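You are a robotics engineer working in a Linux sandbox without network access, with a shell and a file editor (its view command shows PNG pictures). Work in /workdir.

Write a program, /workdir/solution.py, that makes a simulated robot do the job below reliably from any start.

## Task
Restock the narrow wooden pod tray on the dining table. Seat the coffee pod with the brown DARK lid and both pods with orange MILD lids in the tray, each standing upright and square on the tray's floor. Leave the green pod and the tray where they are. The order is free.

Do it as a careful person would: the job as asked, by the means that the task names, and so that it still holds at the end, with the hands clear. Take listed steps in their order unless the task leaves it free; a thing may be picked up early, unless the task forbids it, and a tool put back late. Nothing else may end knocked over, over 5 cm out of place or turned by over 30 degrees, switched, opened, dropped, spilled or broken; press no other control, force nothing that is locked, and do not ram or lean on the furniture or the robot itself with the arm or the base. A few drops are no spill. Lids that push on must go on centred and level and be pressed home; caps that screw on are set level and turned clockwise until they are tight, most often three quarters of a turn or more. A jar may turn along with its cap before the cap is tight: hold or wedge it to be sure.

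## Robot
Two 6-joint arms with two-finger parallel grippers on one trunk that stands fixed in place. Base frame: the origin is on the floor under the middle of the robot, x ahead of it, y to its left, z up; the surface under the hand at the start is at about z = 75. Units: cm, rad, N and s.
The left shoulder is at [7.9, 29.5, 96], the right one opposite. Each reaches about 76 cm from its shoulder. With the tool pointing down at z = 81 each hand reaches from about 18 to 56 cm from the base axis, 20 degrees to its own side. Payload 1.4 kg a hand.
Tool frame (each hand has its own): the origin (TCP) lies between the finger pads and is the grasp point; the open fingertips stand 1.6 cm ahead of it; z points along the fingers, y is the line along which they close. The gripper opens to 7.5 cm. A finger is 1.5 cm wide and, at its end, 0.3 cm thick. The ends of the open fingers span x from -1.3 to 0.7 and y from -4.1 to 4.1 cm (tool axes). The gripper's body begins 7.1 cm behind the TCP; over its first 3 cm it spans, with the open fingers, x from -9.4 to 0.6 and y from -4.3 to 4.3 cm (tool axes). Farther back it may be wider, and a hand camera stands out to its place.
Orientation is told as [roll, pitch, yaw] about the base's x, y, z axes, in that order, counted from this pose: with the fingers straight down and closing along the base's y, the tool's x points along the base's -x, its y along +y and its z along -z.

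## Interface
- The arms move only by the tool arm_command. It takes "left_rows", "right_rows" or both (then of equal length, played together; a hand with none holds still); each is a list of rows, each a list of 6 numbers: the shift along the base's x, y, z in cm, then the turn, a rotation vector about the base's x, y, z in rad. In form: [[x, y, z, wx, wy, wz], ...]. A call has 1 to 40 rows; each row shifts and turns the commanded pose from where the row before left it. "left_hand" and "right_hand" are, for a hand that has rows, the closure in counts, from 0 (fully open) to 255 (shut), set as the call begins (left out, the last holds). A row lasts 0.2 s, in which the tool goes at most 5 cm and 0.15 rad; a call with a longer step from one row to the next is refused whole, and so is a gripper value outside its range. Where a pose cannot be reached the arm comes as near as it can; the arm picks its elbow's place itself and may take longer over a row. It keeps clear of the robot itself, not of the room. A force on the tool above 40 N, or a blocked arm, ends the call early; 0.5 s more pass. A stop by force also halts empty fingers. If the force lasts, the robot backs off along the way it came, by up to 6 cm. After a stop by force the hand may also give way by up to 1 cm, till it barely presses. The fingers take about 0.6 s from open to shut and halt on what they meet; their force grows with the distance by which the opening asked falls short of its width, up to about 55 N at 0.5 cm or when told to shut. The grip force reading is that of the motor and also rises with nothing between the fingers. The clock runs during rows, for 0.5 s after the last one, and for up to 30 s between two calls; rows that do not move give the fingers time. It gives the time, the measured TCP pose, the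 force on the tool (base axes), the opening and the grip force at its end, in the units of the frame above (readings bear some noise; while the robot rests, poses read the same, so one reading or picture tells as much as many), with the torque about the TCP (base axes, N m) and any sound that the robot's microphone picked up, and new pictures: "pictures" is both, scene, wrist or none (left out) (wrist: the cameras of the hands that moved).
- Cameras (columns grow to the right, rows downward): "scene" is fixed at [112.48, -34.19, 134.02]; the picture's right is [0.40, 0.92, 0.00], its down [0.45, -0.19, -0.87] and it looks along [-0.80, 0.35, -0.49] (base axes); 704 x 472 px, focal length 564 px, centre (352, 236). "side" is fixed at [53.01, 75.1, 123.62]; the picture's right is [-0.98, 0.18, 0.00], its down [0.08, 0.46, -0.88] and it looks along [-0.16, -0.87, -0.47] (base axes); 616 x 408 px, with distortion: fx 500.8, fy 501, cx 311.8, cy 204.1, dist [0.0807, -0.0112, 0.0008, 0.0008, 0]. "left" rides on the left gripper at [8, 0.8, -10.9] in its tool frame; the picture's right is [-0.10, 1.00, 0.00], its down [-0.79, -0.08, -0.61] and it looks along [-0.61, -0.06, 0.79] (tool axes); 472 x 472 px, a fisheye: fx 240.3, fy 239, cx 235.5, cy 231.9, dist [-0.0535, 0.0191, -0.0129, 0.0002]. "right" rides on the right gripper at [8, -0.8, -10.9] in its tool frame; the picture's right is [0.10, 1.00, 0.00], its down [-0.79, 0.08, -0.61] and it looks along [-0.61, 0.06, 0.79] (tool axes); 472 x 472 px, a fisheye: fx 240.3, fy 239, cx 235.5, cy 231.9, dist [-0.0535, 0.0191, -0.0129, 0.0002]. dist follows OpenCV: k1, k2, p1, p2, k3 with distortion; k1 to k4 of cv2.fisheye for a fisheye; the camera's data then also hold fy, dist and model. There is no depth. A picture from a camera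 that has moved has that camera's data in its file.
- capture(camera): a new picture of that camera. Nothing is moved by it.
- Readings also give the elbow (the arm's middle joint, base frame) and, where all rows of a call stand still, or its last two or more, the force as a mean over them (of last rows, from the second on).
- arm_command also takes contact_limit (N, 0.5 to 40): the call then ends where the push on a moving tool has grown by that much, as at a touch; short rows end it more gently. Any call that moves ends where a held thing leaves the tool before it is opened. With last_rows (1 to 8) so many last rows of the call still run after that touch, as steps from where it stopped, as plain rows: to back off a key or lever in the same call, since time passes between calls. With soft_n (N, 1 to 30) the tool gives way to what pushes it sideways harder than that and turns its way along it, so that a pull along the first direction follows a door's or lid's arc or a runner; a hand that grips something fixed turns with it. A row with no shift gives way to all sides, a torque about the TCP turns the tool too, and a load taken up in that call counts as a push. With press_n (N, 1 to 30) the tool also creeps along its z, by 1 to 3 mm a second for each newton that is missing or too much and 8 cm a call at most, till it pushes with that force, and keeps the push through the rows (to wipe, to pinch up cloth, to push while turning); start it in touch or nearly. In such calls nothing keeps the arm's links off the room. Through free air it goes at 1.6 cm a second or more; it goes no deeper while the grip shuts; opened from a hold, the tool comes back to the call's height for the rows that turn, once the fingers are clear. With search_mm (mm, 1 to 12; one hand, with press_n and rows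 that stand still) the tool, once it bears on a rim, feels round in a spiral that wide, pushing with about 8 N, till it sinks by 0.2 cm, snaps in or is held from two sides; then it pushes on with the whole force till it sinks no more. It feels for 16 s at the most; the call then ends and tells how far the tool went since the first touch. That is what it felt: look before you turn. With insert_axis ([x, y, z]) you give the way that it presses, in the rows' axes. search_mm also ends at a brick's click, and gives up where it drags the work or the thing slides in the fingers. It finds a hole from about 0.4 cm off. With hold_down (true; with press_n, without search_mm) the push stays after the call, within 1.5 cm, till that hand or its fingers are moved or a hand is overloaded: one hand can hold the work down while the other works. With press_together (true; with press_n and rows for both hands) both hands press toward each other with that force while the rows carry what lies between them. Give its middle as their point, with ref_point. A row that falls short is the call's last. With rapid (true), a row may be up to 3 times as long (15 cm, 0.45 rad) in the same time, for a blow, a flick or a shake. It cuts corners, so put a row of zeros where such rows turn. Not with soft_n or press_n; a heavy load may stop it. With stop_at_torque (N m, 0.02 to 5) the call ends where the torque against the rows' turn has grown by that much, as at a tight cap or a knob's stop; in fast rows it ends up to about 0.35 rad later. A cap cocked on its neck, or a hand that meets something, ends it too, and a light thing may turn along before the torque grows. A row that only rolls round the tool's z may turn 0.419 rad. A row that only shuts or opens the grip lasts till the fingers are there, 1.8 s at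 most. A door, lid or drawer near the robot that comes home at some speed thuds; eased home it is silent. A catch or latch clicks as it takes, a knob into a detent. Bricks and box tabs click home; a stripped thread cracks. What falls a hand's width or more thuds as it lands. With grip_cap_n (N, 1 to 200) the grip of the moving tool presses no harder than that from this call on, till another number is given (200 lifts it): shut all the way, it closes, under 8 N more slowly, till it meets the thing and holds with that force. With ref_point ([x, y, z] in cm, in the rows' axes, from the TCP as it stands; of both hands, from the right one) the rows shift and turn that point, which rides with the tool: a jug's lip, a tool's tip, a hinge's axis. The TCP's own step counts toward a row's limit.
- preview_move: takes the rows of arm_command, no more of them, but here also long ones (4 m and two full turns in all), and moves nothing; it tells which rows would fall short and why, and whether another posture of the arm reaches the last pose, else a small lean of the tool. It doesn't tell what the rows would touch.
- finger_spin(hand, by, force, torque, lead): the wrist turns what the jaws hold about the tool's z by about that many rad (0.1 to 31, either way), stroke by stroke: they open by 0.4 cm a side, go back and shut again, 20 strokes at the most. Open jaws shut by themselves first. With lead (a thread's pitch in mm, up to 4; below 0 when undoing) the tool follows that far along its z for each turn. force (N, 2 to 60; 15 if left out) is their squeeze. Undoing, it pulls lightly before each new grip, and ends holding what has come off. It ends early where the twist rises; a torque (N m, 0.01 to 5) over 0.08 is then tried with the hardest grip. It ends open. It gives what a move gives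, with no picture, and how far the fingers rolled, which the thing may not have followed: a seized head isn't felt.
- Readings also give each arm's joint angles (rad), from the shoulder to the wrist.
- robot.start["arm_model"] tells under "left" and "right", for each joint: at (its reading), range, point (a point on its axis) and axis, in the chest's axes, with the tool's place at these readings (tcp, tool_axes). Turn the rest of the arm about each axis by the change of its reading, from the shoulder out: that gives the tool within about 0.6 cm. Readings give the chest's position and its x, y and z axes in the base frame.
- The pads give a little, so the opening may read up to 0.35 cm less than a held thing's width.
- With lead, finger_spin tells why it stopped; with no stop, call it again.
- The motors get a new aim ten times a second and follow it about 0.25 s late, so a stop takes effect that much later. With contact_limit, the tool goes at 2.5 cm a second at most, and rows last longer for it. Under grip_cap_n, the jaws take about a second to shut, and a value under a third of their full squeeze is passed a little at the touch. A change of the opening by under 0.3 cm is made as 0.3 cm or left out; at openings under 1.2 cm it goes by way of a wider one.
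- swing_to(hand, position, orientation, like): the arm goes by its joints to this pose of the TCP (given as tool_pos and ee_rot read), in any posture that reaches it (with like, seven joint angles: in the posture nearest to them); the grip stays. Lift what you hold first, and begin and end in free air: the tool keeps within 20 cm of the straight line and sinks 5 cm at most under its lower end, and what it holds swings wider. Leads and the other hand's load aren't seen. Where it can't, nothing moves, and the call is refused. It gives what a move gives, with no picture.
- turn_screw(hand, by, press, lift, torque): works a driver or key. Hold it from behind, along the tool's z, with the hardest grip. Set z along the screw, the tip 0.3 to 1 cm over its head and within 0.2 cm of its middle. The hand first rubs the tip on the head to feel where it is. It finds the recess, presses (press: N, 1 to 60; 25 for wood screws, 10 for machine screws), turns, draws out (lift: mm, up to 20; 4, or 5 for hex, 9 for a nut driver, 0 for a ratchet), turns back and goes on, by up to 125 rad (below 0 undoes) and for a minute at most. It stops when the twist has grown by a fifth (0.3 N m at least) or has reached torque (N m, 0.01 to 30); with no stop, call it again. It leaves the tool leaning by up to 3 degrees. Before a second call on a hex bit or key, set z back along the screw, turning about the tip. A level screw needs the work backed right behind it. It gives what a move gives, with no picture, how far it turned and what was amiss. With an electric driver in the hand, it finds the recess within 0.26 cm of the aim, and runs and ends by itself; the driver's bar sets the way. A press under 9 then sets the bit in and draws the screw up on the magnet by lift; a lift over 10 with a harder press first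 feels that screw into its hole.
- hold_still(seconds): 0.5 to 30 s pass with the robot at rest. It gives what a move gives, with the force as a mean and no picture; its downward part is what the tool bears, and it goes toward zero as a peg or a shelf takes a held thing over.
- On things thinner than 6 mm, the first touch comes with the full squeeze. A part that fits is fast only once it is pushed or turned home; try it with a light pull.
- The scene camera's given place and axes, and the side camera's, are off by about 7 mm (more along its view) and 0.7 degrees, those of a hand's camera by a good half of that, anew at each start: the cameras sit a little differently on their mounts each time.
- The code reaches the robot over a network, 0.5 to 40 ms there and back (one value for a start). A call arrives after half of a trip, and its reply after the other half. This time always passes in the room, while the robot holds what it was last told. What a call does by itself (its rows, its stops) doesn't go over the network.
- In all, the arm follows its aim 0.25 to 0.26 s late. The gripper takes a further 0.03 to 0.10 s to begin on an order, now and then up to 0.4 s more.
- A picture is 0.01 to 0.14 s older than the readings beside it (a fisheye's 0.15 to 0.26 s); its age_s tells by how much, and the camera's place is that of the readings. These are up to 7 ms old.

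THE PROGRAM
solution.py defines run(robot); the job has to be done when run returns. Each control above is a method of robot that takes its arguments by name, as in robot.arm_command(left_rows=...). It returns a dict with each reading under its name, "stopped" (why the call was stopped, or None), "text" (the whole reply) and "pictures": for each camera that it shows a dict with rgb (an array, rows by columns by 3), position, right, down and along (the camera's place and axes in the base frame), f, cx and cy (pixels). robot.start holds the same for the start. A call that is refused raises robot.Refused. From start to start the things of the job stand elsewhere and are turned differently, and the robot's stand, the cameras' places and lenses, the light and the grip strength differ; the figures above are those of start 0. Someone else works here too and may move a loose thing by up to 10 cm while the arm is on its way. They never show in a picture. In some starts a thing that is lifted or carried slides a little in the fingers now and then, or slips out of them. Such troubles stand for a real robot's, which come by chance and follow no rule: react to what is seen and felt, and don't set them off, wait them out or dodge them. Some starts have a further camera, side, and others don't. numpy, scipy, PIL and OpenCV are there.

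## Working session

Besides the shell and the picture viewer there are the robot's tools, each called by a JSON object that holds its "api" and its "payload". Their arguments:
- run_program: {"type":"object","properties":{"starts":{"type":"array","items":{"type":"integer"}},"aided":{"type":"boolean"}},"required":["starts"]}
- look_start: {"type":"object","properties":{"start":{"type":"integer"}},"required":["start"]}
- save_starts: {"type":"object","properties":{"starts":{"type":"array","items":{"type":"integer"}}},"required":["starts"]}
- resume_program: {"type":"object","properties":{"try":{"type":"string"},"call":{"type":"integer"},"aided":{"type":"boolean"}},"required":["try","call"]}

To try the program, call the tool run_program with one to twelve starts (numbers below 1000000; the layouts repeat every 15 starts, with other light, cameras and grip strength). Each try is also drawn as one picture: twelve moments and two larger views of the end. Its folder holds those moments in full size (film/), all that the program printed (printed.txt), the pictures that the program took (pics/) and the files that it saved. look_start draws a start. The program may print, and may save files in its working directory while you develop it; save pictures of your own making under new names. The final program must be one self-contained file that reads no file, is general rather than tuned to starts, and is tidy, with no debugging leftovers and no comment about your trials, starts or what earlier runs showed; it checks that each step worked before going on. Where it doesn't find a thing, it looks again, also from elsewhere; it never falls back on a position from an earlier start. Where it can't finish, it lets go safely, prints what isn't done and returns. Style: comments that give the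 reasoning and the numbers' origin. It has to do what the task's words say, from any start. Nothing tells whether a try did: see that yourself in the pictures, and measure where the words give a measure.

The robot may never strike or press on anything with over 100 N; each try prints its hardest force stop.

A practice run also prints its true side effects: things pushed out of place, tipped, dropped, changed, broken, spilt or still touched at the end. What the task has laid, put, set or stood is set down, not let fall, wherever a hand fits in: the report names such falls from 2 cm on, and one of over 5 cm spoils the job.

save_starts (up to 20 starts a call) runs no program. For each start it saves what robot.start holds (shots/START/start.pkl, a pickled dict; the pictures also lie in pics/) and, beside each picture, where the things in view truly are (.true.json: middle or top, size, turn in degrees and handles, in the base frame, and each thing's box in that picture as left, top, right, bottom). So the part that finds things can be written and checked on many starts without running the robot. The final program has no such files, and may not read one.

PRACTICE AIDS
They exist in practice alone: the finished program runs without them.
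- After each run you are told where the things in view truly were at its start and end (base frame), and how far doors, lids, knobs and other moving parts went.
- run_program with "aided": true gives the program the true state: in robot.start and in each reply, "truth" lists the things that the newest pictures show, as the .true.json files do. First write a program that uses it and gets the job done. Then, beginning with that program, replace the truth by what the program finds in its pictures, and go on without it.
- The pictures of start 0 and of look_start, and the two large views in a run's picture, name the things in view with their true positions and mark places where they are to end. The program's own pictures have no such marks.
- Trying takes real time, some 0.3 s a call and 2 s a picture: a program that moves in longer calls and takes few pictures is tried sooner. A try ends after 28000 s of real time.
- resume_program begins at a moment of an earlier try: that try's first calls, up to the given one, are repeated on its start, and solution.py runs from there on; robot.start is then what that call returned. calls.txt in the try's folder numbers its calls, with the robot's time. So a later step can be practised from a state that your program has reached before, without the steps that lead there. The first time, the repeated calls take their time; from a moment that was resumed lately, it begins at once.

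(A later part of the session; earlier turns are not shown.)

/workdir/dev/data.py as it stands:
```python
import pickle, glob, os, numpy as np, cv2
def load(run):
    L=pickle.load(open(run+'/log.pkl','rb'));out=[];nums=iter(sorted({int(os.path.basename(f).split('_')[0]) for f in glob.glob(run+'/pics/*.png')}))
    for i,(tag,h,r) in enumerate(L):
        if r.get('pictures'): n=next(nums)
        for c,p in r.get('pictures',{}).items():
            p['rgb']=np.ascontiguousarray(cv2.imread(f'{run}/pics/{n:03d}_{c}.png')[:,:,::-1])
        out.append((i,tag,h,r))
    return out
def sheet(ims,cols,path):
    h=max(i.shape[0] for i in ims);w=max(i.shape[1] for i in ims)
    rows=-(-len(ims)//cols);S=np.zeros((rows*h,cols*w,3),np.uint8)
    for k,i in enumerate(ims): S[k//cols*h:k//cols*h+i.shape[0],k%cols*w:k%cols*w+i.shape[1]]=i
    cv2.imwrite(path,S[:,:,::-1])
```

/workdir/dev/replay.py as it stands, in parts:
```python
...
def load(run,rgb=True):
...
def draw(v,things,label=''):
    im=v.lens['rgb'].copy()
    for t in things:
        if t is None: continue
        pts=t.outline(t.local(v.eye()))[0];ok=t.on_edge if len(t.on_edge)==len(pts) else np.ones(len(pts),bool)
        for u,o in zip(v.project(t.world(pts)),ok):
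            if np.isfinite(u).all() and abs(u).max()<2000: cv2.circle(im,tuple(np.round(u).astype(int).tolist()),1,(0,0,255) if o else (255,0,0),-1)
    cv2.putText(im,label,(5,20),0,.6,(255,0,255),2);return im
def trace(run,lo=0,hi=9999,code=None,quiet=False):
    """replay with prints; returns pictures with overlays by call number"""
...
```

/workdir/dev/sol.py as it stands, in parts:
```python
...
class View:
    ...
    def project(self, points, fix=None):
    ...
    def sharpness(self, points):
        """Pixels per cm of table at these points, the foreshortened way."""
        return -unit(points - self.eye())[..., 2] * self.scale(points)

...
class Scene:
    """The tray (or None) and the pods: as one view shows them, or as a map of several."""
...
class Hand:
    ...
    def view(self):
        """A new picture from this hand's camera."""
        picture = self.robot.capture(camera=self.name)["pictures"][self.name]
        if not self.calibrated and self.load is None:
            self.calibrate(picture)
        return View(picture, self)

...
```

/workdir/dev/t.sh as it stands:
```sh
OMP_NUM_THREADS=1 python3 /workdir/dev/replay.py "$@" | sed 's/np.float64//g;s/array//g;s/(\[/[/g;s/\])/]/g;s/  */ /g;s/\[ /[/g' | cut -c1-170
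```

```bash
cd /workdir; ls runs | tail -5; sh dev/t.sh runs/006_start25 0 130
```

```text
005_start25
006_start19
006_start23
006_start25
006_start28
1 l cmd [1.4 27.72 2.7 ] got [0. 0. 0.] at [32.63 38. 97.98] F [-2.2, -0.6, -3.4] w 7.5 
2 r cmd [3.49 -22.43 0.32] got [0. 0. 0.] at [32.75 -38.11 98.18] F [-2.2, 1.1, -1.2] w 7.5 
6 look 3 fix [-0.27 0.03 -0.56] tray ([48.11, -9.64], 0, (0.92)) w[48.67 13.59] w[66.92 -3.45]
6 look 4 fix [-0.28 0.17 0.22] tray ([47.56, -9.5 ], 0, (1.0)) w[48.74 13.92] w[66.46 -3.41] g[59.56 -27.2 ]
6 look 5 fix [-4.4 -0.87 0.02] tray ([47.28, -12.37], 2, (1.0)) w[47.79 12.75] w[37.01 -22.84]
6 look 6 fix [0.16 -1.07 0.16] tray ([47.11, -8.22], 2, (1.0)) w[36.87 -17.16] w[46.89 15.27] g[60.17 -25.25]
6 plan ('left', (5.5), [66.64, -3.27, 79.6 ], [55.64, -9.46, 80.1 ], [-30., 55., -45., 55.])
7 l cmd [34.26 -41.41 -9.01] got [34.28 -41.01 -9.48] at [66.91 -3.01 88.5 ] F [-8.0, 5.5, -0.9] w 7.5 
8 look 8 fix [-4.09 -2.89 2.39] tray None w[65.61 -3.17] g[59.89 -27.37]
8 plan ('left', (4.1), [65.63, -3.17, 79.54], [55.64, -9.46, 80.1 ], [-30., 55., -45., 55.])
8 fit WholePod [65.94 -3.03 79.47] sup 0.81 n 54 lean 0 fix [-2.46 -3.32 2.6 ]
9 fit WholePod [65.92 -3.08 79.47] sup 0.03 n 2 lean 0 fix [-2.44 -3.32 2.6 ]
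9 PRINT Setback: the pod has moved
13 look 10 fix [-0.29 0.06 -0.56] tray ([48.09, -9.68], 0, (0.92)) w[48.64 13.53] w[66.88 -3.49]
13 look 11 fix [-0.08 0.26 0.12] tray ([47.67, -9.26], -180, (0.98)) w[48.78 14.09] w[66.56 -3.13] g[59.76 -26.74]
13 look 12 fix [-2.79 -1.17 0.6 ] tray None w[66.7 -3.66] g[60.83 -28.25]
13 look 13 fix [0.11 -1.38 0.15] tray ([47.17, -8.2 ], 3, (1.0)) w[36.9 -17.21] w[47.02 15.26] g[60.34 -25.22]
14 l cmd [-33.91 41.01 9.5 ] got [-33.57 40.51 9.9 ] at [33.34 37.5 98.4 ] F [-0.6, -0.5, -2.4] w 7.5 
17 look 15 fix [-0.27 0.03 -0.56] tray ([48.12, -9.65], 0, (0.92)) w[48.67 13.58] w[66.92 -3.45]
17 look 16 fix [-0.26 0.17 0.22] tray ([47.57, -9.48], 0, (1.0)) w[48.73 13.92] w[66.48 -3.39] g[59.57 -27.18]
17 look 17 fix [-4.4 -0.85 0. ] tray ([47.22, -12.2 ], 1, (1.0)) w[47.75 12.81] w[36.97 -22.52]
18 l cmd [8.66 -23.5 -0.4 ] got [8.49 -23.29 -0.04] at [41.83 14.21 98.36] F [-4.4, 2.6, -2.6] w 7.5 
22 l cmd [-8.83 23.79 -0.36] got [-8.33 23.61 -0.56] at [33.5 37.82 97.8 ] F [3.1, 0.4, 1.4] w 7.5 
22 look 19 fix [-0.27 0.03 -0.56] tray ([48.12, -9.65], 0, (0.92)) w[48.67 13.57] w[66.92 -3.45]
22 look 20 fix [-0.28 0.18 0.22] tray ([47.54, -9.51], 0, (1.0)) w[48.7 13.91] w[66.45 -3.41] g[59.54 -27.21]
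22 look 21 fix [-3.8 -0.4 -0.07] tray ([47.38, -10.09], -1, (0.99)) w[48.37 13.65] w[36.8 -18.66] w[66.34 -4.2 ]
23 r cmd [9.25 24.11 -0.18] got [9.36 24.04 -0.15] at [42.11 -14.07 98.03] F [-5.7, -2.4, -3.8] w 7.5 
27 r cmd [-9.11 -23.93 -0.03] got [-8.87 -23.92 -0.43] at [33.24 -37.99 97.6 ] F [3.9, -1.5, 1.8] w 7.5 
27 look 24 fix [-0.3 0.14 -0.5 ] tray ([47.97, -9.67], 0, (1.0)) w[66.78 -3.5 ] w[37.59 -18.25]
27 look 25 fix [-0.26 0.19 0.21] tray ([47.55, -9.48], 0, (1.0)) w[48.72 13.93] w[66.45 -3.39] g[59.57 -27.16]
27 look 26 fix [-0.54 -0.94 0.27] tray ([47.62, -8.93], 2, (1.0)) w[47.44 14.35] w[66.34 -2.27] w[37.56 -17.88] g[60.74 -26. ]
27 plan ('left', (5.6), [66.68, -3.36, 79.6 ], [55.65, -9.46, 80.1 ], [-30., 55., -45., 55.])
28 l cmd [33.43 -41.32 -8.83] got [33.19 -41.31 -8.69] at [66.69 -3.49 89.11] F [-2.7, 1.6, 1.0] w 7.5 
29 look 29 fix [-2.99 -1.62 1.33] tray None w[66.26 -3.48] g[60.44 -27.7 ]
29 plan ('left', (5.2), [66.27, -3.48, 79.57], [55.65, -9.46, 80.1 ], [-30., 55., -45., 55.])
29 fit WholePod [66.49 -3.34 79.53] sup 0.77 n 57 lean 0 fix [-2.17 -2.74 1.33]
30 fit WholePod [66.41 -3.54 79.53] sup 0.04 n 3 lean 0 fix [-2.11 -2.76 1.33]
30 PRINT Setback: the pod has moved
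34 look 31 fix [-0.3 0.05 -0.55] tray ([48.09, -9.71], 0, (0.89)) w[48.64 13.5 ] w[66.88 -3.52]
34 look 32 fix [-0.07 0.27 0.11] tray ([47.66, -9.25], -180, (0.98)) w[48.76 14.09] w[66.54 -3.13] g[59.75 -26.73]
34 look 33 fix [-2.58 -0.29 0.14] tray None w[66.84 -3.82] g[61.11 -28.82]
34 look 34 fix [0.14 -1.21 0.18] tray ([47.16, -8.29], 3, (1.0)) w[36.9 -17.29] w[46.98 15.24] g[60.34 -25.34]
35 l cmd [-33.69 41.49 8.89] got [-33.57 41.3 8.61] at [33.12 37.81 97.72] F [-0.9, -1.1, -1.6] w 7.5 
38 look 36 fix [-0.27 0.03 -0.56] tray ([48.12, -9.65], 0, (0.89)) w[48.67 13.58] w[66.92 -3.45]
38 look 37 fix [-0.28 0.17 0.24] tray ([47.53, -9.52], 0, (1.0)) w[66.43 -3.44] w[48.72 13.9 ] g[59.53 -27.24]
38 look 38 fix [-4.5 -0.85 0.02] tray ([47.28, -12.36], 2, (1.0)) w[47.83 12.81] w[37.05 -22.94]
39 l cmd [8.88 -23.81 0.28] got [8.61 -23.63 0.56] at [41.73 14.18 98.28] F [-8.7, 3.4, -3.6] w 7.5 
43 l cmd [-8.73 23.82 -0.28] got [-8.38 24. -0.41] at [33.35 38.18 97.87] F [4.4, 0.5, 2.1] w 7.5 
43 look 40 fix [-0.28 0.04 -0.56] tray ([48.1 , -9.66], 0, (0.89)) w[48.66 13.56] w[66.91 -3.47]
43 look 41 fix [-0.28 0.18 0.22] tray ([47.55, -9.5 ], 0, (1.0)) w[48.72 13.91] w[66.46 -3.41] g[59.55 -27.21]
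43 look 42 fix [-3.93 -0.55 -0.07] tray ([47.46, -10.02], -1, (1.0)) w[48.41 13.72] w[66.33 -4.01] w[36.89 -18.73]
44 r cmd [8.76 23.99 0.4 ] got [8.36 24.18 0.81] at [41.6 -13.81 98.41] F [-5.6, -2.8, -2.5] w 7.5 
48 r cmd [-8.6 -24.19 -0.41] got [-8.36 -24.14 -0.84] at [33.24 -37.95 97.57] F [3.0, 0.0, 0.9] w 7.5 
48 look 45 fix [-0.29 0.15 -0.5 ] tray ([47.97, -9.64], 0, (1.0)) w[66.78 -3.47] w[37.59 -18.24]
48 look 46 fix [-0.25 0.19 0.21] tray ([47.56, -9.46], 0, (1.0)) w[48.74 13.94] w[66.45 -3.38] g[59.58 -27.14]
48 look 47 fix [-0.56 -0.94 0.28] tray ([47.64, -8.88], 2, (1.0)) w[47.43 14.44] w[37.56 -17.83] w[66.34 -2.18] g[60.75 -25.95]
48 plan ('left', (5.6), [66.7 , -3.38, 79.6 ], [55.66, -9.45, 80.1 ], [-30., 55., -45., 55.])
49 l cmd [33.6 -41.71 -8.9 ] got [33.41 -41.62 -9.8 ] at [66.76 -3.44 88.07] F [9.1, -4.9, 0.6] w 7.5 
50 look 50 fix [-3.81 -2.86 2.28] tray None w[65.86 -3.28] g[60.05 -27.38]
50 plan ('left', (4.5), [65.88, -3.29, 79.55], [55.66, -9.45, 80.1 ], [-30., 55., -45., 55.])
50 fit WholePod [66.12 -3.14 79.48] sup 0.76 n 56 lean 0 fix [-2.71 -3.82 2.32]
51 fit WholePod [66.13 -3.22 79.48] sup 0.04 n 3 lean 0 fix [-2.7 -3.8 2.32]
51 PRINT Setback: the pod has moved
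52 l cmd [0. 0. 2.93] got [-0.1 0.04 2.28] at [66.66 -3.4 90.35] F [5.4, -2.2, -0.3] w 7.5 
56 look 53 fix [-0.3 0.04 -0.56] tray ([48.1 , -9.71], 0, (0.89)) w[48.65 13.49] w[66.89 -3.52]
56 look 54 fix [-0.07 0.26 0.13] tray ([47.65, -9.26], -180, (1.0)) w[48.76 14.09] w[66.54 -3.14] g[59.75 -26.75]
56 look 55 fix [-2.07 -0.4 0.08] tray None w[66.89 -3.75] g[60.93 -28.08]
56 look 56 fix [0.12 -1.1 0.19] tray ([47.11, -8.29], 3, (1.0)) w[36.88 -17.26] w[46.98 15.22] g[60.22 -25.34]
57 l cmd [-33.66 41.4 7.65] got [-33.51 41.2 8.22] at [33.15 37.8 98.57] F [2.3, 0.9, 0.8] w 7.5 
60 look 58 fix [-0.27 0.04 -0.56] tray ([48.1 , -9.65], 0, (0.89)) w[48.66 13.6 ] w[66.91 -3.45]
60 look 59 fix [-0.28 0.16 0.23] tray ([47.57, -9.5 ], 0, (1.0)) w[66.46 -3.42] w[48.74 13.92] g[59.55 -27.22]
60 look 60 fix [-4.54 -0.79 0.01] tray ([47.37, -12.49], 2, (1.0)) w[47.81 12.65] w[37.13 -23. ]
61 l cmd [8.85 -23.8 -0.57] got [8.41 -23.68 -0.17] at [41.56 14.12 98.4 ] F [-5.7, 2.9, -2.4] w 7.5 
65 l cmd [-8.56 23.88 -0.4 ] got [-8.23 23.89 -0.74] at [33.33 38.01 97.66] F [-1.7, -1.6, -2.0] w 7.5 
65 look 62 fix [-0.28 0.04 -0.56] tray ([48.11, -9.67], 0, (0.89)) w[48.66 13.56] w[66.91 -3.47]
65 look 63 fix [-0.28 0.16 0.22] tray ([47.58, -9.49], 0, (1.0)) w[48.74 13.92] w[66.48 -3.4 ] g[59.56 -27.2 ]
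65 look 64 fix [-3.85 -0.13 -0.06] tray ([47.29, -10.12], -1, (1.0)) w[48.28 13.63] w[66.18 -4.11] w[36.75 -18.86]
66 r cmd [8.76 23.95 0.43] got [8.74 23.84 0.7 ] at [41.98 -14.11 98.27] F [-8.8, -3.5, -4.8] w 7.5 
70 r cmd [-8.98 -23.89 -0.27] got [-8.93 -23.94 -0.47] at [33.05 -38.05 97.8 ] F [3.3, -0.5, 1.5] w 7.5 
70 look 67 fix [-0.29 0.13 -0.51] tray ([47.99, -9.65], 0, (1.0)) w[66.8 -3.47] w[37.6 -18.24]
70 look 68 fix [-0.26 0.17 0.22] tray ([47.57, -9.48], 0, (1.0)) w[48.74 13.93] w[66.46 -3.4 ] g[59.58 -27.17]
70 look 69 fix [-0.38 -0.99 0.3 ] tray ([47.62, -8.87], 2, (1.0)) w[66.36 -2.2 ] w[47.49 14.47] w[37.55 -17.82] g[60.7 -25.93]
70 plan ('left', (5.7), [66.71, -3.38, 79.6 ], [55.65, -9.46, 80.1 ], [-30., 55., -45., 55.])
71 l cmd [33.63 -41.54 -8.69] got [33.56 -41.17 -8.96] at [66.89 -3.16 88.7 ] F [4.8, -1.2, 0.9] w 7.5 
72 look 72 fix [-3.9 -2.92 2.15] tray None w[65.85 -3.33] g[60.01 -27.4 ]
72 plan ('left', (4.5), [65.87, -3.33, 79.55], [55.65, -9.46, 80.1 ], [-30., 55., -45., 55.])
72 fit WholePod [66.14 -3.18 79.48] sup 0.74 n 51 lean 0 fix [-2.55 -3.55 2.29]
73 fit WholePod [66.16 -3.13 79.48] sup 0.04 n 3 lean 0 fix [-2.57 -3.54 2.29]
73 PRINT Setback: the pod has moved
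77 look 74 fix [-0.3 0.04 -0.56] tray ([48.1 , -9.71], 0, (0.9)) w[48.65 13.5 ] w[66.89 -3.52]
77 look 75 fix [-0.08 0.25 0.13] tray ([47.67, -9.28], -180, (0.98)) w[48.77 14.08] w[66.54 -3.16] g[59.75 -26.77]
77 look 76 fix [-1.32 -1.05 0.18] tray None w[66.77 -3.53]
77 look 77 fix [0.09 -1.11 0.18] tray ([47.11, -8.28], 2, (1.0)) w[36.89 -17.23] w[46.92 15.22] g[60.18 -25.28]
78 l cmd [-33.89 41.16 9.3 ] got [-34.06 40.41 9.07] at [32.83 37.25 97.77] F [0.2, -1.1, -2.6] w 7.5 
81 look 79 fix [-0.26 0.04 -0.56] tray ([48.1 , -9.64], 0, (0.9)) w[48.65 13.61] w[66.91 -3.44]
81 look 80 fix [-0.28 0.16 0.25] tray ([47.55, -9.52], 0, (1.0)) w[48.73 13.91] w[66.46 -3.41] g[59.54 -27.24]
81 look 81 fix [-4.49 -0.83 0.02] tray ([47.27, -12.3 ], 2, (1.0)) w[47.78 12.82] w[37.04 -22.76]
82 l cmd [9.17 -23.25 0.23] got [9.27 -22.89 1.08] at [42.1 14.36 98.85] F [-1.8, 1.5, -1.4] w 7.5 
86 l cmd [-9.1 23.64 -0.85] got [-9.04 23.55 -1.28] at [33.06 37.91 97.57] F [3.1, 1.4, 1.5] w 7.5 
86 look 83 fix [-0.27 0.03 -0.56] tray ([48.11, -9.66], 0, (0.9)) w[48.67 13.57] w[66.92 -3.46]
86 look 84 fix [-0.27 0.18 0.23] tray ([47.53, -9.5 ], 0, (1.0)) w[48.7 13.91] w[66.44 -3.41] g[59.54 -27.21]
86 look 85 fix [-3.89 -0.4 -0.11] tray ([47.46, -10.1 ], -1, (1.0)) w[48.41 13.63] w[66.39 -4.19] w[36.86 -18.75]
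87 r cmd [8.95 24.05 0.2 ] got [8.63 24.02 0.56] at [41.68 -14.03 98.36] F [-6.4, -2.2, -2.4] w 7.5 
91 r cmd [-8.68 -23.97 -0.36] got [-8.43 -23.98 -0.52] at [33.25 -38.01 97.84] F [2.6, 0.6, 1.3] w 7.5 
91 look 88 fix [-0.29 0.15 -0.51] tray ([47.97, -9.65], 0, (1.0)) w[66.78 -3.48] w[37.59 -18.24]
91 look 89 fix [-0.26 0.17 0.22] tray ([47.58, -9.48], 0, (1.0)) w[48.75 13.93] w[66.49 -3.38] g[59.58 -27.16]
91 look 90 fix [-0.25 -1.06 0.25] tray ([47.68, -8.84], 2, (1.0)) w[66.44 -2.12] w[47.51 14.56] w[37.6 -17.8] g[60.75 -25.9 ]
91 plan ('left', (0.4), [48.49, 13.97, 79.6 ], [40.06, -9.6 , 80.1 ], [-22., 20., -53., 20.])
92 l cmd [15.32 -23.89 -8.65] got [15.09 -23.87 -8.12] at [48.15 14.04 89.45] F [-4.2, 1.8, -0.1] w 7.5 
93 look 93 fix [-3.19 -0.7 0.09] tray ([47.8 , -9.68], -1, (1.0)) w[48.56 13.86] w[37.33 -18.31] w[66.76 -3.62] g[60.46 -28.12]
93 plan ('left', (0.4), [48.5 , 13.88, 79.6 ], [40.01, -9.58, 80.1 ], [-22., 20., -53., 20.])
93 fit WholePod [48.57 14.08 79.6 ] sup 0.88 n 65 lean 0 fix [-1.9 -0.61 0.13]
94 fit WholePod [48.53 14.08 79.6 ] sup 0.89 n 66 lean 0 fix [-2.06 -0.71 0.16]
95 l cmd [0.28 0.05 -4.7 ] got [0.69 -0.15 -4.41] at [48.84 13.89 85.04] F [-1.3, 1.2, 1.6] w 7.5 
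96 fit WholePod [48.07 13.92 79.6 ] sup 0.07 n 5 lean 0 fix [-2.06 -0.69 0.15]
96 PRINT Setback: the pod has moved
97 l cmd [0. 0. 5.96] got [-0.34 0.2 4.54] at [48.5 14.09 89.58] F [0.0, -0.2, -1.3] w 7.5 
101 look 98 fix [-0.24 0.05 -0.57] tray ([48.09, -9.61], 0, (0.88)) w[41.86 12.24] w[66.9 -3.41]
101 look 99 fix [-0.27 0.16 0.24] tray ([47.56, -9.5 ], 0, (1.0)) w[41.86 12.62] w[66.46 -3.42] g[59.55 -27.21]
101 look 100 fix [-3.34 -0.65 0.03] tray ([47.72, -9.65], -1, (1.0)) w[66.66 -3.62] w[41.79 12.71] w[37.23 -18.34] g[60.44 -28.25]
101 look 101 fix [0.12 -1.27 0.1 ] tray ([47.19, -8.34], 3, (1.0)) w[36.92 -17.29] w[40.24 13.43] g[60.29 -25.36]
102 l cmd [-15.5 23.91 8.42] got [-15.53 24.05 8.61] at [32.97 38.14 98.19] F [0.9, 0.0, -2.1] w 7.5 
105 look 103 fix [-0.25 0.05 -0.56] tray ([48.09, -9.62], 0, (0.89)) w[41.86 12.22] w[66.9 -3.42]
105 look 104 fix [-0.25 0.17 0.24] tray ([47.56, -9.48], 0, (1.0)) w[66.45 -3.4 ] w[41.87 12.64] g[59.56 -27.18]
105 look 105 fix [-4.42 -0.87 -0.02] tray ([47.21, -12.37], 2, (1.0)) w[41.1 11.33] w[36.98 -22.8 ]
106 l cmd [9.03 -24.14 -0.19] got [9.22 -24.36 0.56] at [42.19 13.78 98.75] F [-1.5, 1.6, -1.5] w 7.5 
110 l cmd [-9.19 24.22 -0.75] got [-9.11 24.4 -1.29] at [33.08 38.18 97.46] F [5.0, 1.2, 2.0] w 7.5 
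110 look 107 fix [-0.25 0.05 -0.56] tray ([48.09, -9.62], 0, (0.89)) w[41.86 12.23] w[66.9 -3.42]
110 look 108 fix [-0.27 0.17 0.25] tray ([47.54, -9.52], 0, (1.0)) w[41.83 12.62] w[66.45 -3.42] g[59.53 -27.23]
110 look 109 fix [-3.87 -0.41 -0.08] tray ([47.41, -10.09], -1, (1.0)) w[41.63 12.46] w[66.35 -4.15] w[36.81 -18.76]
111 r cmd [8.75 24.01 0.16] got [8.79 24.1 0.45] at [42.04 -13.91 98.29] F [-3.2, -2.3, -1.4] w 7.5 
115 r cmd [-9.04 -24.09 -0.29] got [-8.83 -24.26 -0.63] at [33.21 -38.17 97.66] F [3.6, -1.0, 1.7] w 7.5 
115 look 112 fix [-0.29 0.14 -0.51] tray ([47.98, -9.66], 0, (1.0)) w[66.79 -3.49] w[37.6 -18.25]
115 look 113 fix [-0.24 0.16 0.25] tray ([47.57, -9.46], 0, (1.0)) w[41.86 12.65] w[66.45 -3.38] g[59.58 -27.14]
115 look 114 fix [-0.19 -0.93 0.25] tray ([47.63, -8.76], 2, (1.0)) w[40.68 13.04] w[66.36 -2.08] w[37.55 -17.74] g[60.66 -25.79]
115 plan ('left', (0.4), [41.58, 12.68, 79.6 ], [40.04, -9.58, 80.1 ], [-22., 20., -53., 20.])
116 l cmd [8.38 -25.45 -8.54] got [7.93 -25.17 -8.3 ] at [41.01 13.01 89.16] F [-2.1, 1.5, -0.1] w 7.5 
117 look 117 fix [-2.99 -0.63 0.2 ] tray ([47.91, -9.67], -1, (1.0)) w[41.82 12.63] w[37.4 -18.33] w[66.83 -3.69]
117 plan ('left', (0.4), [41.75, 12.64, 79.61], [40.1 , -9.58, 80.1 ], [-22., 20., -53., 20.])
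117 fit WholePod [41.79 12.8 79.6 ] sup 0.77 n 57 lean 0 fix [-2.1 -0.46 0.2 ]
118 fit WholePod [41.79 12.77 79.6 ] sup 0.78 n 58 lean 0 fix [-2.29 -0.49 0.22]
119 l cmd [0.67 -0.22 -4.46] got [1.12 -0.52 -3.97] at [42.13 12.49 85.19] F [-0.3, 0.2, 1.5] w 7.5 
120 fit WholePod [41.84 12.76 79.6 ] sup 0.82 n 61 lean 0 fix [-2.31 -0.62 0.25]
121 l cmd [-0.38 0.29 -3.33] got [-0.39 0.16 -3.33] at [41.74 12.65 81.86] F [-0.2, 0.9, 2.0] w 7.5 
122 fit WholePod [41.82 12.75 79.6 ] sup 0.85 n 63 lean 0 fix [-2.39 -0.6 0.27]
123 l cmd [-0.03 0.11 -1.82] got [0.02 -0.03 -1.79] at [41.76 12.62 80.07] F [0.4, 0.5, 2.6] w 7.5 
124 fit WholePod [41.77 12.66 79.6 ] sup 0.85 n 63 lean 0 fix [-2.41 -0.62 0.29]
125 l cmd [-0.09 0.06 -1.45] got [0.03 0.01 -1.5 ] at [41.79 12.63 78.57] F [0.0, -0.4, 2.3] w 7.5 
126 fit WholePod [41.83 12.73 79.59] sup 0.89 n 66 lean 0 fix [-2.4 -0.67 0.3 ]
127 l cmd [0. 0. 0.] got [-0.26 0.14 -0.35] at [41.53 12.77 78.22] F [-2.9, 0.8, 1.1] w 4.4 
128 l cmd [0. 0. 12.48] got [-0.21 0.13 11.57] at [41.32 12.9 89.79] F [-2.9, 0.6, -2.8] w 4.4 
129 fit WholePod [41.39 12.81 91.28] sup 0.86 n 43 lean 2 fix [-1.68 -0.47 0.3 ]
129 plan ('left', (0.3), [41.39, 12.81, 91.28], [40.1 , -9.58, 80.1 ], [-150., -40., -53., 20.])
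130 l cmd [-1.21 -22.36 -0.59] got [-0.96 -22.26 0.41] at [40.36 -9.36 90.2 ] F [-5.6, 6.6, -2.4] w 4.4 
```

View /workdir/runs/006_start25/film.png

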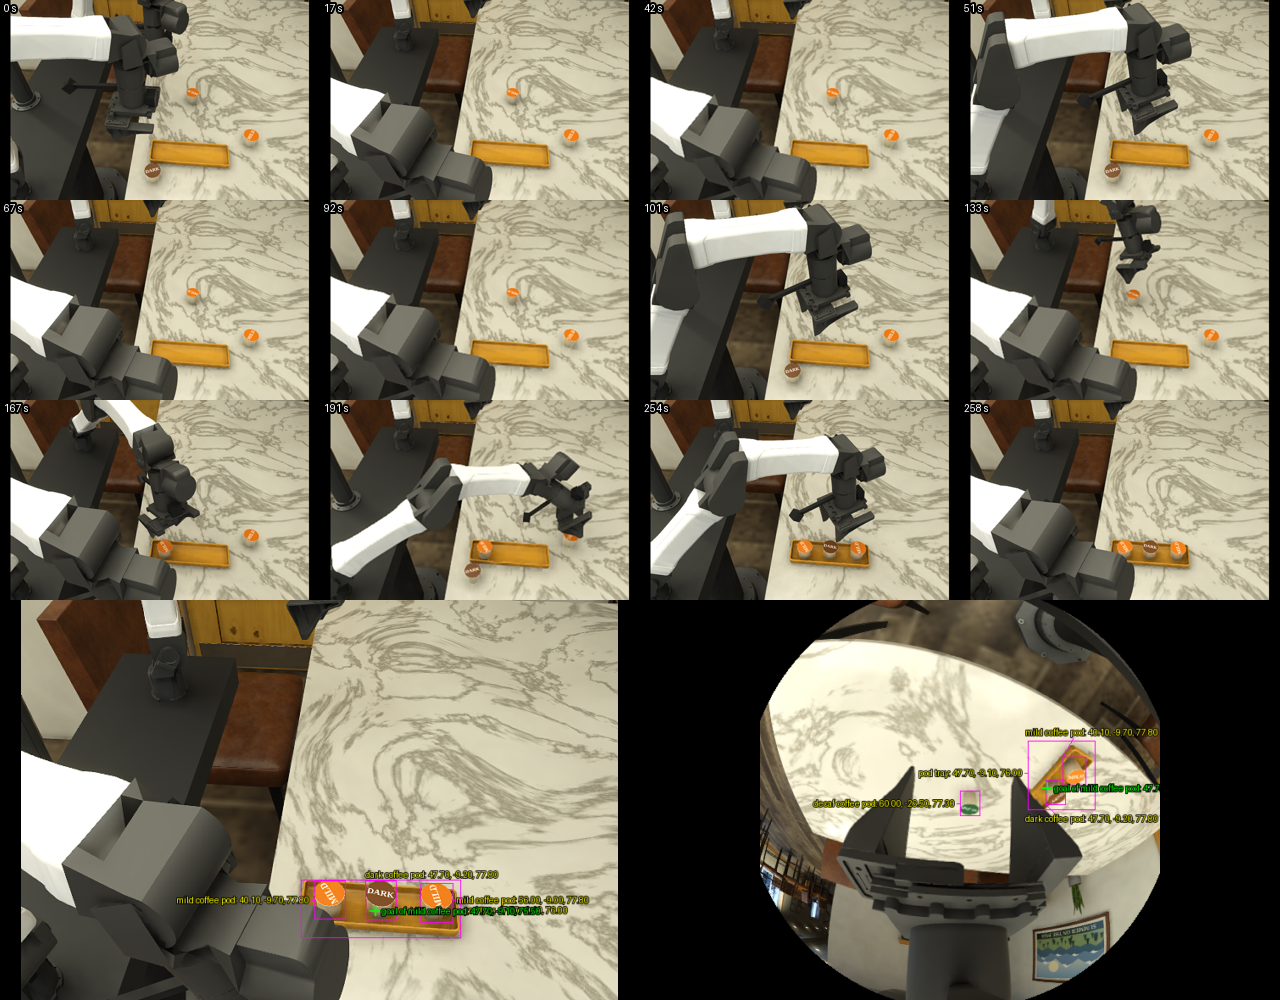

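```bash
cd /workdir; sh dev/t.sh runs/006_start25 300 300 8,9,29,30,50,51; ls dev/m0.png
```

```text
dev/m0.png
```

View /workdir/dev/m0.png

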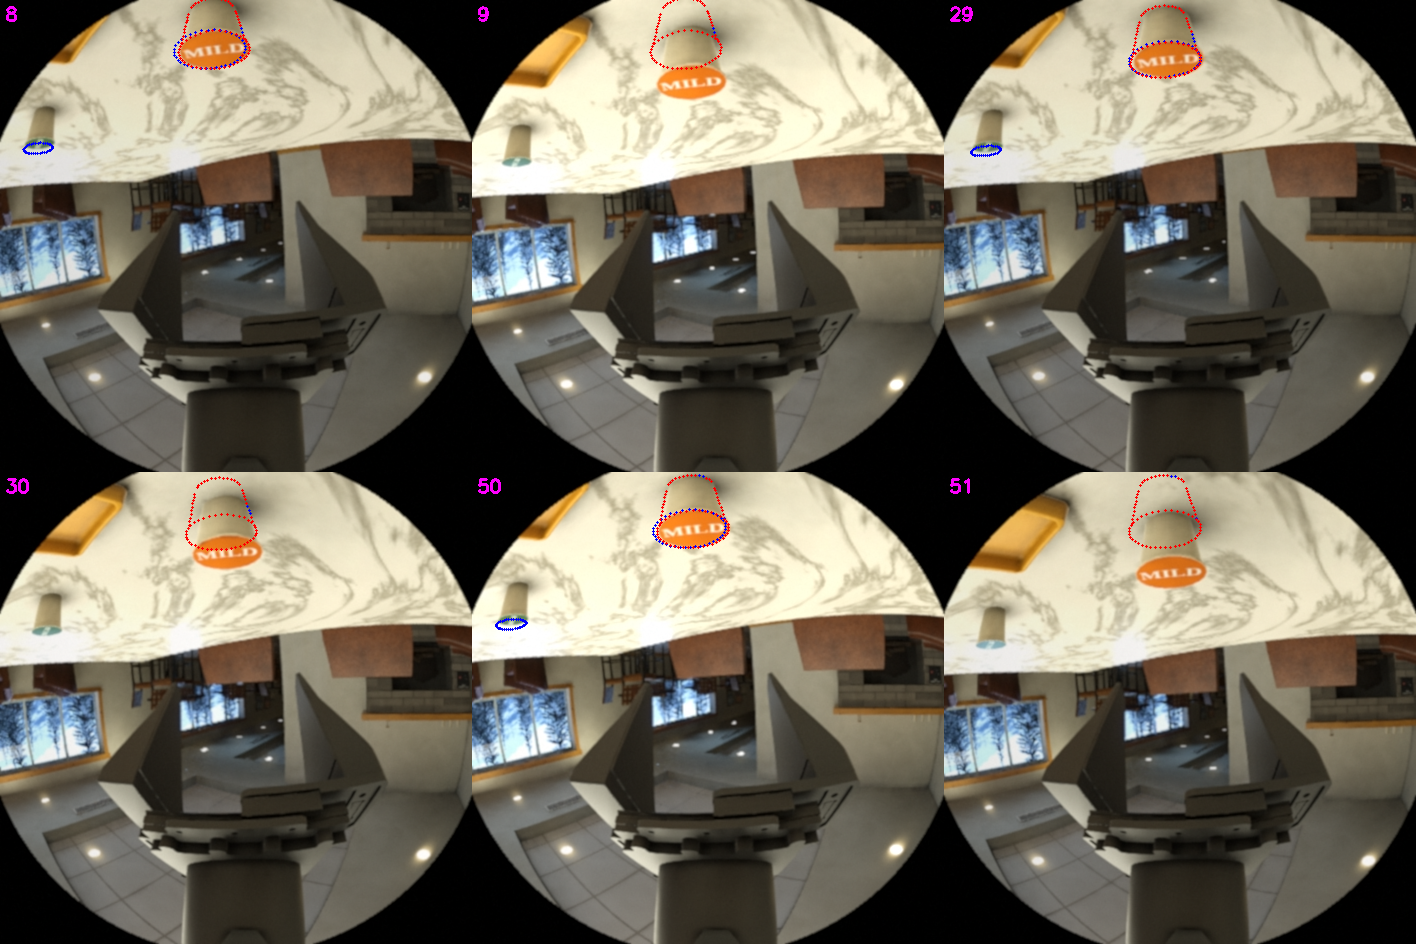

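```bash
cd /workdir; cat > /tmp/a.py <<'E'
import sys;sys.path.insert(0,'/workdir/dev')
from replay import *
L=load('runs/006_start25',False)
for i in (7,8,9,12,28,29,30,49,50,51,52):
    n,k,r=L[i]
    print(i,n,len(k.get('left_rows',[])),r.get('clock'),r.get('left_tool_pos'),r.get('left_ee_rot'),r.get('left_joint angles'),{c:(np.round(p['position'],2),np.round(p['along'],3),p.get('age_s')) for c,p in r.get('pictures',{}).items()})
print(L[8][2].keys()); print(L[8][2]['text']); print(L[7][2]['text'])
E
python3 /tmp/a.py
```

```text
7 arm_command 15 10.7 [66.91, -3.01, 88.5] [-0.002, -0.947, -0.527] [0.49, 1.269, 0.0, 0.454, 0.471, 1.539, -0.023] {}
8 capture 0 None None None None {'left': (array([55.67,  4.34, 88.25]), array([ 0.83, -0.56,  0.04]), 0.204)}
9 capture 0 None None None None {'left': (array([55.82,  4.24, 88.58]), array([ 0.83, -0.56,  0.05]), 0.203)}
12 capture 0 None None None None {'left': (array([55.82,  4.24, 88.58]), array([ 0.83, -0.56,  0.05]), 0.22)}
28 arm_command 15 34.9 [66.69, -3.49, 89.11] [-0.007, -0.976, -0.52] [0.499, 1.206, 0.0, 0.572, 0.387, 1.546, -0.012] {}
29 capture 0 None None None None {'left': (array([55.45,  3.85, 88.46]), array([ 0.83, -0.55,  0.06]), 0.201)}
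30 capture 0 None None None None {'left': (array([55.44,  3.84, 88.46]), array([ 0.83, -0.55,  0.06]), 0.2)}
49 arm_command 15 59.2 [66.76, -3.44, 88.07] [0.0, -0.945, -0.525] [0.499, 1.29, 0.0, 0.424, 0.482, 1.55, -0.016] {}
50 capture 0 None None None None {'left': (array([55.52,  3.87, 87.84]), array([ 0.83, -0.55,  0.03]), 0.202)}
51 capture 0 None None None None {'left': (array([55.43,  3.91, 87.58]), array([ 0.83, -0.55,  0.03]), 0.204)}
52 arm_command 3 61.9 [66.66, -3.4, 90.35] [0.0, -0.955, -0.526] [0.499, 1.288, 0.0, 0.344, 0.553, 1.548, -0.016] {}
dict_keys(['stopped', 'text', 'taken', 'truth', 'pictures'])
taken
clock: 10.7
left_tool_pos: [66.91, -3.01, 88.5]
left_ee_rot: [-0.002, -0.947, -0.527]
left_force: [-8.0, 5.5, -0.9]
left_torque: [0.02, -0.02, 0.01]
left_gripper_width: 7.5
left_gripper_force: 0.0
left_joint angles: [0.49, 1.269, 0.0, 0.454, 0.471, 1.539, -0.023]
left_elbow: [30.02, 17.19, 103.9]
right_tool_pos: [32.77, -38.12, 98.19]
right_ee_rot: [-0.005, -0.197, 0.297]
right_force: [-2.8, 1.3, -1.9]
right_torque: [-0.07, 0.07, -0.01]
right_gripper_width: 7.5
right_gripper_force: 0.0
right_joint angles: [-0.272, 0.014, 0.0, 1.789, 1.169, 1.47, -0.56]
right_elbow: [8.32, -30.59, 122.4]
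left joints allow a turn about the tool's z of: [1.92, -2.094]
chest position: [0.02, -0.0, 96.01]
chest axes: [[1.0, -0.0001, -0.0001], [0.0001, 1.0, 0.0], [0.0001, 0.0, 1.0]]
```

```bash
cd /workdir; cat > /tmp/a.py <<'E'
import sys;sys.path.insert(0,'/workdir/dev')
from replay import *
import replay
m0=replay.module
def mod(p):
    M=m0(p);ro=M.Scene.rules_out
    def r(s,pod,o):
        x=ro(s,pod,o)
        if x: print('rules out: view',s.view.call,pod.colour,pod.origin,'at',o,'w',round(pod.weight,1),round(s.view.sharpness(o)**2,1),s.view.project(o))
        return x
    M.Scene.rules_out=r;return M
replay.module=mod
M,L,views=trace('runs/006_start25',quiet=True)
ims=[draw(views[int(i)][0],views[int(i)][1].values(),i) for i in (10,11,12,13,17,21)];sheet(ims,3,'/workdir/dev/m0.png')
E
OMP_NUM_THREADS=1 python3 /tmp/a.py | awk '!s[$0]++' | head -30
```

```text
rules out: view 10 warm [ 37.3  -18.03  79.6 ] at [ 37.47 -18.26  79.6 ] w 17.9 51.2 [332.57 401.17]
rules out: view 10 warm [ 37.33 -18.31  79.6 ] at [ 37.49 -18.4   79.6 ] w 17.9 51.4 [332.6  402.22]
rules out: view 10 warm [ 37.36 -18.37  79.6 ] at [ 37.57 -18.45  79.6 ] w 17.9 51.5 [333.26 402.67]
rules out: view 31 warm [ 37.32 -18.07  79.6 ] at [ 37.5  -18.31  79.6 ] w 18.6 51.3 [332.76 401.34]
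rules out: view 31 warm [ 37.34 -18.34  79.6 ] at [ 37.51 -18.44  79.6 ] w 18.6 51.4 [332.69 402.36]
rules out: view 31 warm [ 37.37 -18.42  79.6 ] at [ 37.57 -18.51  79.6 ] w 18.6 51.5 [333.21 402.92]
rules out: view 53 warm [ 37.37 -18.07  79.6 ] at [ 37.56 -18.31  79.6 ] w 18.7 51.3 [333.22 401.4 ]
rules out: view 53 warm [ 37.39 -18.34  79.6 ] at [ 37.57 -18.45  79.6 ] w 18.7 51.5 [333.16 402.44]
rules out: view 53 warm [ 37.4  -18.44  79.6 ] at [ 37.63 -18.52  79.6 ] w 18.7 51.6 [333.6  403.07]
rules out: view 74 warm [ 37.4  -18.07  79.6 ] at [ 37.58 -18.31  79.6 ] w 18.4 51.3 [333.41 401.4 ]
rules out: view 74 warm [ 37.41 -18.33  79.6 ] at [ 37.59 -18.44  79.6 ] w 18.4 51.5 [333.35 402.43]
rules out: view 74 warm [ 37.42 -18.41  79.6 ] at [ 37.64 -18.5   79.6 ] w 18.4 51.6 [333.68 402.93]
rules out: view 98 warm [ 37.3 -18.1  79.6] at [ 37.57 -18.26  79.6 ] w 18.6 51.2 [333.33 401.72]
rules out: view 98 warm [ 37.34 -18.31  79.6 ] at [ 37.57 -18.36  79.6 ] w 18.6 51.4 [333.28 402.45]
rules out: view 98 warm [ 37.36 -18.38  79.6 ] at [ 37.61 -18.41  79.6 ] w 18.6 51.4 [333.57 402.88]
rules out: view 151 warm [ 37.52 -18.04  79.61] at [ 37.74 -18.46  79.61] w 41.0 51.5 [334.1 401.3]
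rules out: view 151 warm [ 37.53 -18.2   79.61] at [ 37.74 -18.49  79.61] w 41.0 51.6 [334.07 401.56]
rules out: view 151 warm [ 37.52 -18.19  79.61] at [ 37.75 -18.48  79.61] w 41.0 51.6 [334.2  401.46]Traceback (most recent call last):
  File "/tmp/a.py", line 14, in <module>
    ims=[draw(views[int(i)][0],views[int(i)][1].values(),i) for i in (10,11,12,13,17,21)];sheet(ims,3,'/workdir/dev/m0.png')
         ~~~~^^^^^^^^^^^^^^^^^^^^^^^^^^^^^^^^^^^^^^^^^^^^^^
  File "/workdir/dev/replay.py", line 38, in draw
    cv2.putText(im,label,(5,20),0,.6,(255,0,255),2);return im
    ~~~~~~~~~~~^^^^^^^^^^^^^^^^^^^^^^^^^^^^^^^^^^^^
cv2.error: OpenCV(4.12.0) :-1: error: (-5:Bad argument) in function 'putText'
> Overload resolution failed:
>  - Can't convert object to 'str' for 'text'
>  - Can't convert object to 'str' for 'text'
```

```bash
cd /workdir; for s in 19 28; do sh dev/t.sh runs/006_start$s 0 300 | grep -v "look" | cut -c1-130 | grep -v "^[0-9]* plan" > /tmp/tr$s.txt; done; sed -n 1,75p /tmp/tr28.txt
```

```text
1 l cmd [-0.14 16.63 -0.96] got [0. 0. 0.] at [33.04 38.3 98.1 ] F [3.1, 0.5, 1.8] w 7.49 
2 r cmd [2.01 -25.8 2.72] got [0. 0. 0.] at [32.59 -38.23 97.94] F [-3.0, 2.0, -2.6] w 7.49 
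7 l cmd [-3.3 -25.35 -9.14] got [-3.6 -25.43 -9.31] at [29.44 12.87 88.79] F [-2.5, 2.0, -0.4] w 7.49 
8 fit WholePod [30.06 11.85 79.62] sup 0.95 n 70 lean 0 fix [1.64 -0.17 -0.09]
9 fit WholePod [30.05 11.89 79.62] sup 0.96 n 71 lean 0 fix [1.83 -0.19 -0.08]
10 l cmd [0.42 -0.82 -6.54] got [0.9 -1.08 -6.15] at [30.34 11.79 82.64] F [0.5, 1.0, 2.9] w 7.49 
11 fit WholePod [30.11 11.84 79.62] sup 0.84 n 62 lean 0 fix [1.66 -0.54 -0.03]
12 l cmd [-0.4 0.21 -2.25] got [-0.42 0.21 -2.18] at [29.92 12. 80.46] F [0.9, 0.1, 3.3] w 7.49 
13 fit WholePod [30.07 11.82 79.62] sup 0.88 n 65 lean 0 fix [1.7 -0.68 -0. ]
14 l cmd [-0.03 -0.01 -1.49] got [0.07 -0.06 -1.58] at [29.99 11.94 78.88] F [0.6, 1.5, 1.9] w 7.49 
15 fit WholePod [30.09 11.84 79.62] sup 0.91 n 67 lean 0 fix [1.8 -0.82 -0.01]
16 l cmd [0. 0. 0.] got [-0.13 0.1 -0.23] at [29.86 12.04 78.65] F [1.4, -1.3, 1.1] w 4.42 
17 l cmd [0. 0. 12.36] got [-0.19 0.29 11.8 ] at [29.67 12.33 90.45] F [-2.5, 2.0, -3.2] w 4.42 
18 fit WholePod [29.92 12.1 91.38] sup 0.96 n 51 lean 1 fix [1.26 -0.58 -0.01]
19 l cmd [4.36 -11.05 -0.94] got [4.37 -11.21 -0.25] at [34.04 1.12 90.2 ] F [1.3, -1.4, 0.3] w 4.42 
20 fit WholePod [34.26 0.86 91.11] sup 0.98 n 52 lean 1 fix [1.26 -0.58 -0.01]
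20 fit Tray [42.19 0.49 75. ] sup 1.00 n 68 lean 0 fix [1.46 -0.9 -0.03]
21 fit WholePod [34.26 0.85 91.09] sup 0.94 n 49 lean 1 fix [1.46 -0.9 -0.03]
21 fit Tray [42.17 0.55 75. ] sup 1.00 n 69 lean 0 fix [1.38 -1.05 -0.04]
22 l cmd [0.03 0.2 -4.34] got [0.09 -0.03 -4. ] at [34.13 1.09 86.2 ] F [0.5, -0.1, 1.8] w 4.42 
23 fit WholePod [34.35 0.83 87.1 ] sup 0.96 n 50 lean 1 fix [1.38 -1.05 -0.04]
23 fit Tray [42.21 0.62 75. ] sup 1.00 n 63 lean 0 fix [1.39 -0.97 -0.04]
24 l cmd [0.03 0.25 -3.18] got [-0.08 0.07 -3.22] at [34.05 1.16 82.98] F [-1.1, 1.3, 1.4] w 4.42 
25 fit WholePod [34.25 0.89 83.88] sup 0.98 n 52 lean 1 fix [1.39 -0.97 -0.04]
25 fit Tray [42.22 0.62 75. ] sup 1.00 n 60 lean 0 fix [1.34 -0.89 -0.03]
26 l cmd [0.13 0.18 -1.76] got [0.23 0.13 -1.76] at [34.28 1.29 81.22] F [-0.5, -1.4, 2.3] w 4.42 
27 fit WholePod [34.49 1.02 82.13] sup 0.98 n 53 lean 0 fix [1.34 -0.89 -0.03]
27 fit Tray [42.27 0.67 75. ] sup 1.00 n 58 lean 0 fix [1.35 -0.97 -0.05]
28 l cmd [-0.03 0.08 -1.41] got [-0.08 0.08 -1.43] at [34.2 1.37 79.79] F [0.0, -0.6, 0.8] w 4.42 
29 fit WholePod [34.42 1.11 80.69] sup 0.94 n 51 lean 0 fix [1.35 -0.97 -0.05]
29 fit Tray [42.25 0.69 75. ] sup 0.97 n 56 lean 0 fix [1.35 -1.02 -0.05]
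30 l cmd [0. 0. -0.45] got [0.01 0.07 -0.44] at [34.21 1.44 79.35] F [-1.2, -0.2, 1.9] w 4.42 
31 fit WholePod [34.42 1.19 80.26] sup 0.87 n 47 lean 0 fix [1.35 -1.02 -0.05]
31 fit Tray [42.23 0.7 75. ] sup 0.97 n 57 lean 0 fix [1.44 -1.02 -0.07]
32 l cmd [0. 0. -0.45] got [0. -0.01 -0.12] at [34.21 1.43 79.23] F [-0.9, -0.2, 4.3] w 4.42 
33 fit WholePod [34.42 1.18 80.11] sup 0.91 n 49 lean 0 fix [1.44 -1.02 -0.07]
33 fit Tray [42.22 0.7 75. ] sup 0.97 n 58 lean 0 fix [1.39 -1.08 -0.06]
34 l cmd [0. 0. 0.34] got [0. 0. 0.02] at [34.21 1.43 79.25] F [-0.5, 0.7, 2.4] w 4.42 
35 l cmd [0. 0. 0.] got [-0.02 0.03 -0.12] at [34.19 1.46 79.13] F [-0.5, -0.3, 2.0] w 6.22 
36 l cmd [0. 0. 11.88] got [-0.16 0.36 10.87] at [34.03 1.82 90. ] F [-1.9, -0.9, -3.0] w 6.22 
37 l cmd [0. 0. 0.] got [0.01 -0.03 0.14] at [34.04 1.79 90.14] F [-1.0, 0.9, -1.4] w 7.49 
42 l cmd [-1.04 36.21 7.86] got [-1.15 36.31 8.42] at [32.89 38.1 98.56] F [-2.7, -2.2, -1.6] w 7.49 
43 r cmd [2.27 20.05 -9. ] got [2.34 20.27 -8.93] at [34.93 -17.96 89.01] F [-4.0, -1.9, -1.3] w 7.49 
44 fit WholePod [35.77 -17.93 79.57] sup 0.82 n 61 lean 0 fix [-0.76 -1.9 0.3 ]
45 fit WholePod [35.74 -17.96 79.57] sup 0.81 n 60 lean 0 fix [-0.85 -1.93 0.33]
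46 r cmd [0.6 -0.1 -4.43] got [1.11 0.12 -4.06] at [36.04 -17.84 84.95] F [0.7, -0.8, 1.8] w 7.49 
47 fit WholePod [35.69 -18.09 79.57] sup 0.88 n 65 lean 0 fix [-0.92 -1.95 0.33]
48 r cmd [-0.54 -0.35 -3.17] got [-0.54 -0.4 -3.19] at [35.5 -18.24 81.76] F [-0.1, -0.5, 1.3] w 7.49 
49 fit WholePod [35.63 -18.18 79.57] sup 0.91 n 67 lean 0 fix [-1.03 -1.99 0.28]
50 r cmd [-0.06 -0.05 -1.73] got [0.03 -0.02 -1.93] at [35.53 -18.26 79.83] F [-0.3, 0.4, 2.2] w 7.49 
51 fit WholePod [35.58 -18.22 79.57] sup 0.93 n 69 lean 0 fix [-1.17 -1.83 0.28]
52 r cmd [-0.15 -0.06 -1.19] got [-0.16 -0.2 -1.02] at [35.37 -18.46 78.81] F [-2.1, -0.3, 2.8] w 7.49 
53 fit WholePod [35.52 -18.24 79.57] sup 0.91 n 67 lean 0 fix [-1.33 -1.81 0.3 ]
54 r cmd [0. 0. 0.] got [-0.08 -0.04 -0.14] at [35.29 -18.5 78.67] F [-3.0, -1.1, 0.4] w 4.39 
55 r cmd [0. 0. 12.03] got [-0.46 -0.2 11.3 ] at [34.83 -18.7 89.97] F [-0.6, -0.5, -1.4] w 4.39 
56 fit WholePod [35.22 -18.53 90.85] sup 0.94 n 50 lean 1 fix [-0.93 -1.27 0.3 ]
57 r cmd [8.02 19.67 -0.77] got [8.34 19.53 0. ] at [43.17 0.83 89.97] F [-5.8, -4.0, -1.7] w 4.39 
58 fit WholePod [43.43 1.06 90.91] sup 0.98 n 51 lean 1 fix [-0.93 -1.27 0.3 ]
58 fit Tray [42.05 1.55 75. ] sup 1.00 n 71 lean 0 fix [-0.98 -1.41 0.2 ]
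59 fit WholePod [43.43 1.06 90.82] sup 0.98 n 51 lean 1 fix [-0.98 -1.41 0.2 ]
59 fit Tray [42.07 1.57 75. ] sup 1.00 n 71 lean 0 fix [-0.89 -1.45 0.19]
60 r cmd [-1.43 0.42 -4.06] got [-1.39 0.57 -4.19] at [41.78 1.4 85.78] F [2.6, 0.9, 1.8] w 4.39 
61 fit WholePod [42.04 1.64 86.61] sup 0.98 n 52 lean 1 fix [-0.89 -1.45 0.19]
61 fit Tray [42.08 1.43 75. ] sup 1.00 n 65 lean 0 fix [-1.05 -1.41 0.21]
62 r cmd [0.08 -0.19 -2.7 ] got [0.06 -0.01 -2.42] at [41.84 1.39 83.36] F [0.9, 1.6, 0.3] w 4.39 
63 fit WholePod [42.09 1.63 84.21] sup 1.00 n 53 lean 0 fix [-1.05 -1.41 0.21]
63 fit Tray [42.1 1.37 75. ] sup 1.00 n 62 lean 0 fix [-0.98 -1.38 0.21]
64 r cmd [0. -0.27 -2.11] got [0.04 -0.05 -1.73] at [41.88 1.34 81.63] F [0.5, 0.0, 1.0] w 4.39 
65 fit WholePod [42.14 1.58 82.48] sup 1.00 n 53 lean 1 fix [-0.98 -1.38 0.21]
65 fit Tray [42.14 1.31 75. ] sup 1.00 n 59 lean 0 fix [-0.91 -1.44 0.23]
66 r cmd [-0.03 -0.31 -1.79] got [-0.1 -0.28 -1.93] at [41.78 1.06 79.7 ] F [-0.8, 0.9, 1.9] w 4.39 
67 fit WholePod [42.05 1.3 80.57] sup 1.00 n 53 lean 0 fix [-0.91 -1.44 0.23]
67 fit Tray [42.2 1.24 75. ] sup 1.00 n 56 lean 0 fix [-0.8 -1.43 0.24]
68 r cmd [0. 0. -0.45] got [0.09 0.1 -0.41] at [41.87 1.16 79.29] F [-0.1, -0.4, 1.8] w 4.39 
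69 fit WholePod [42.14 1.4 80.18] sup 1.00 n 53 lean 0 fix [-0.8 -1.43 0.24]
```

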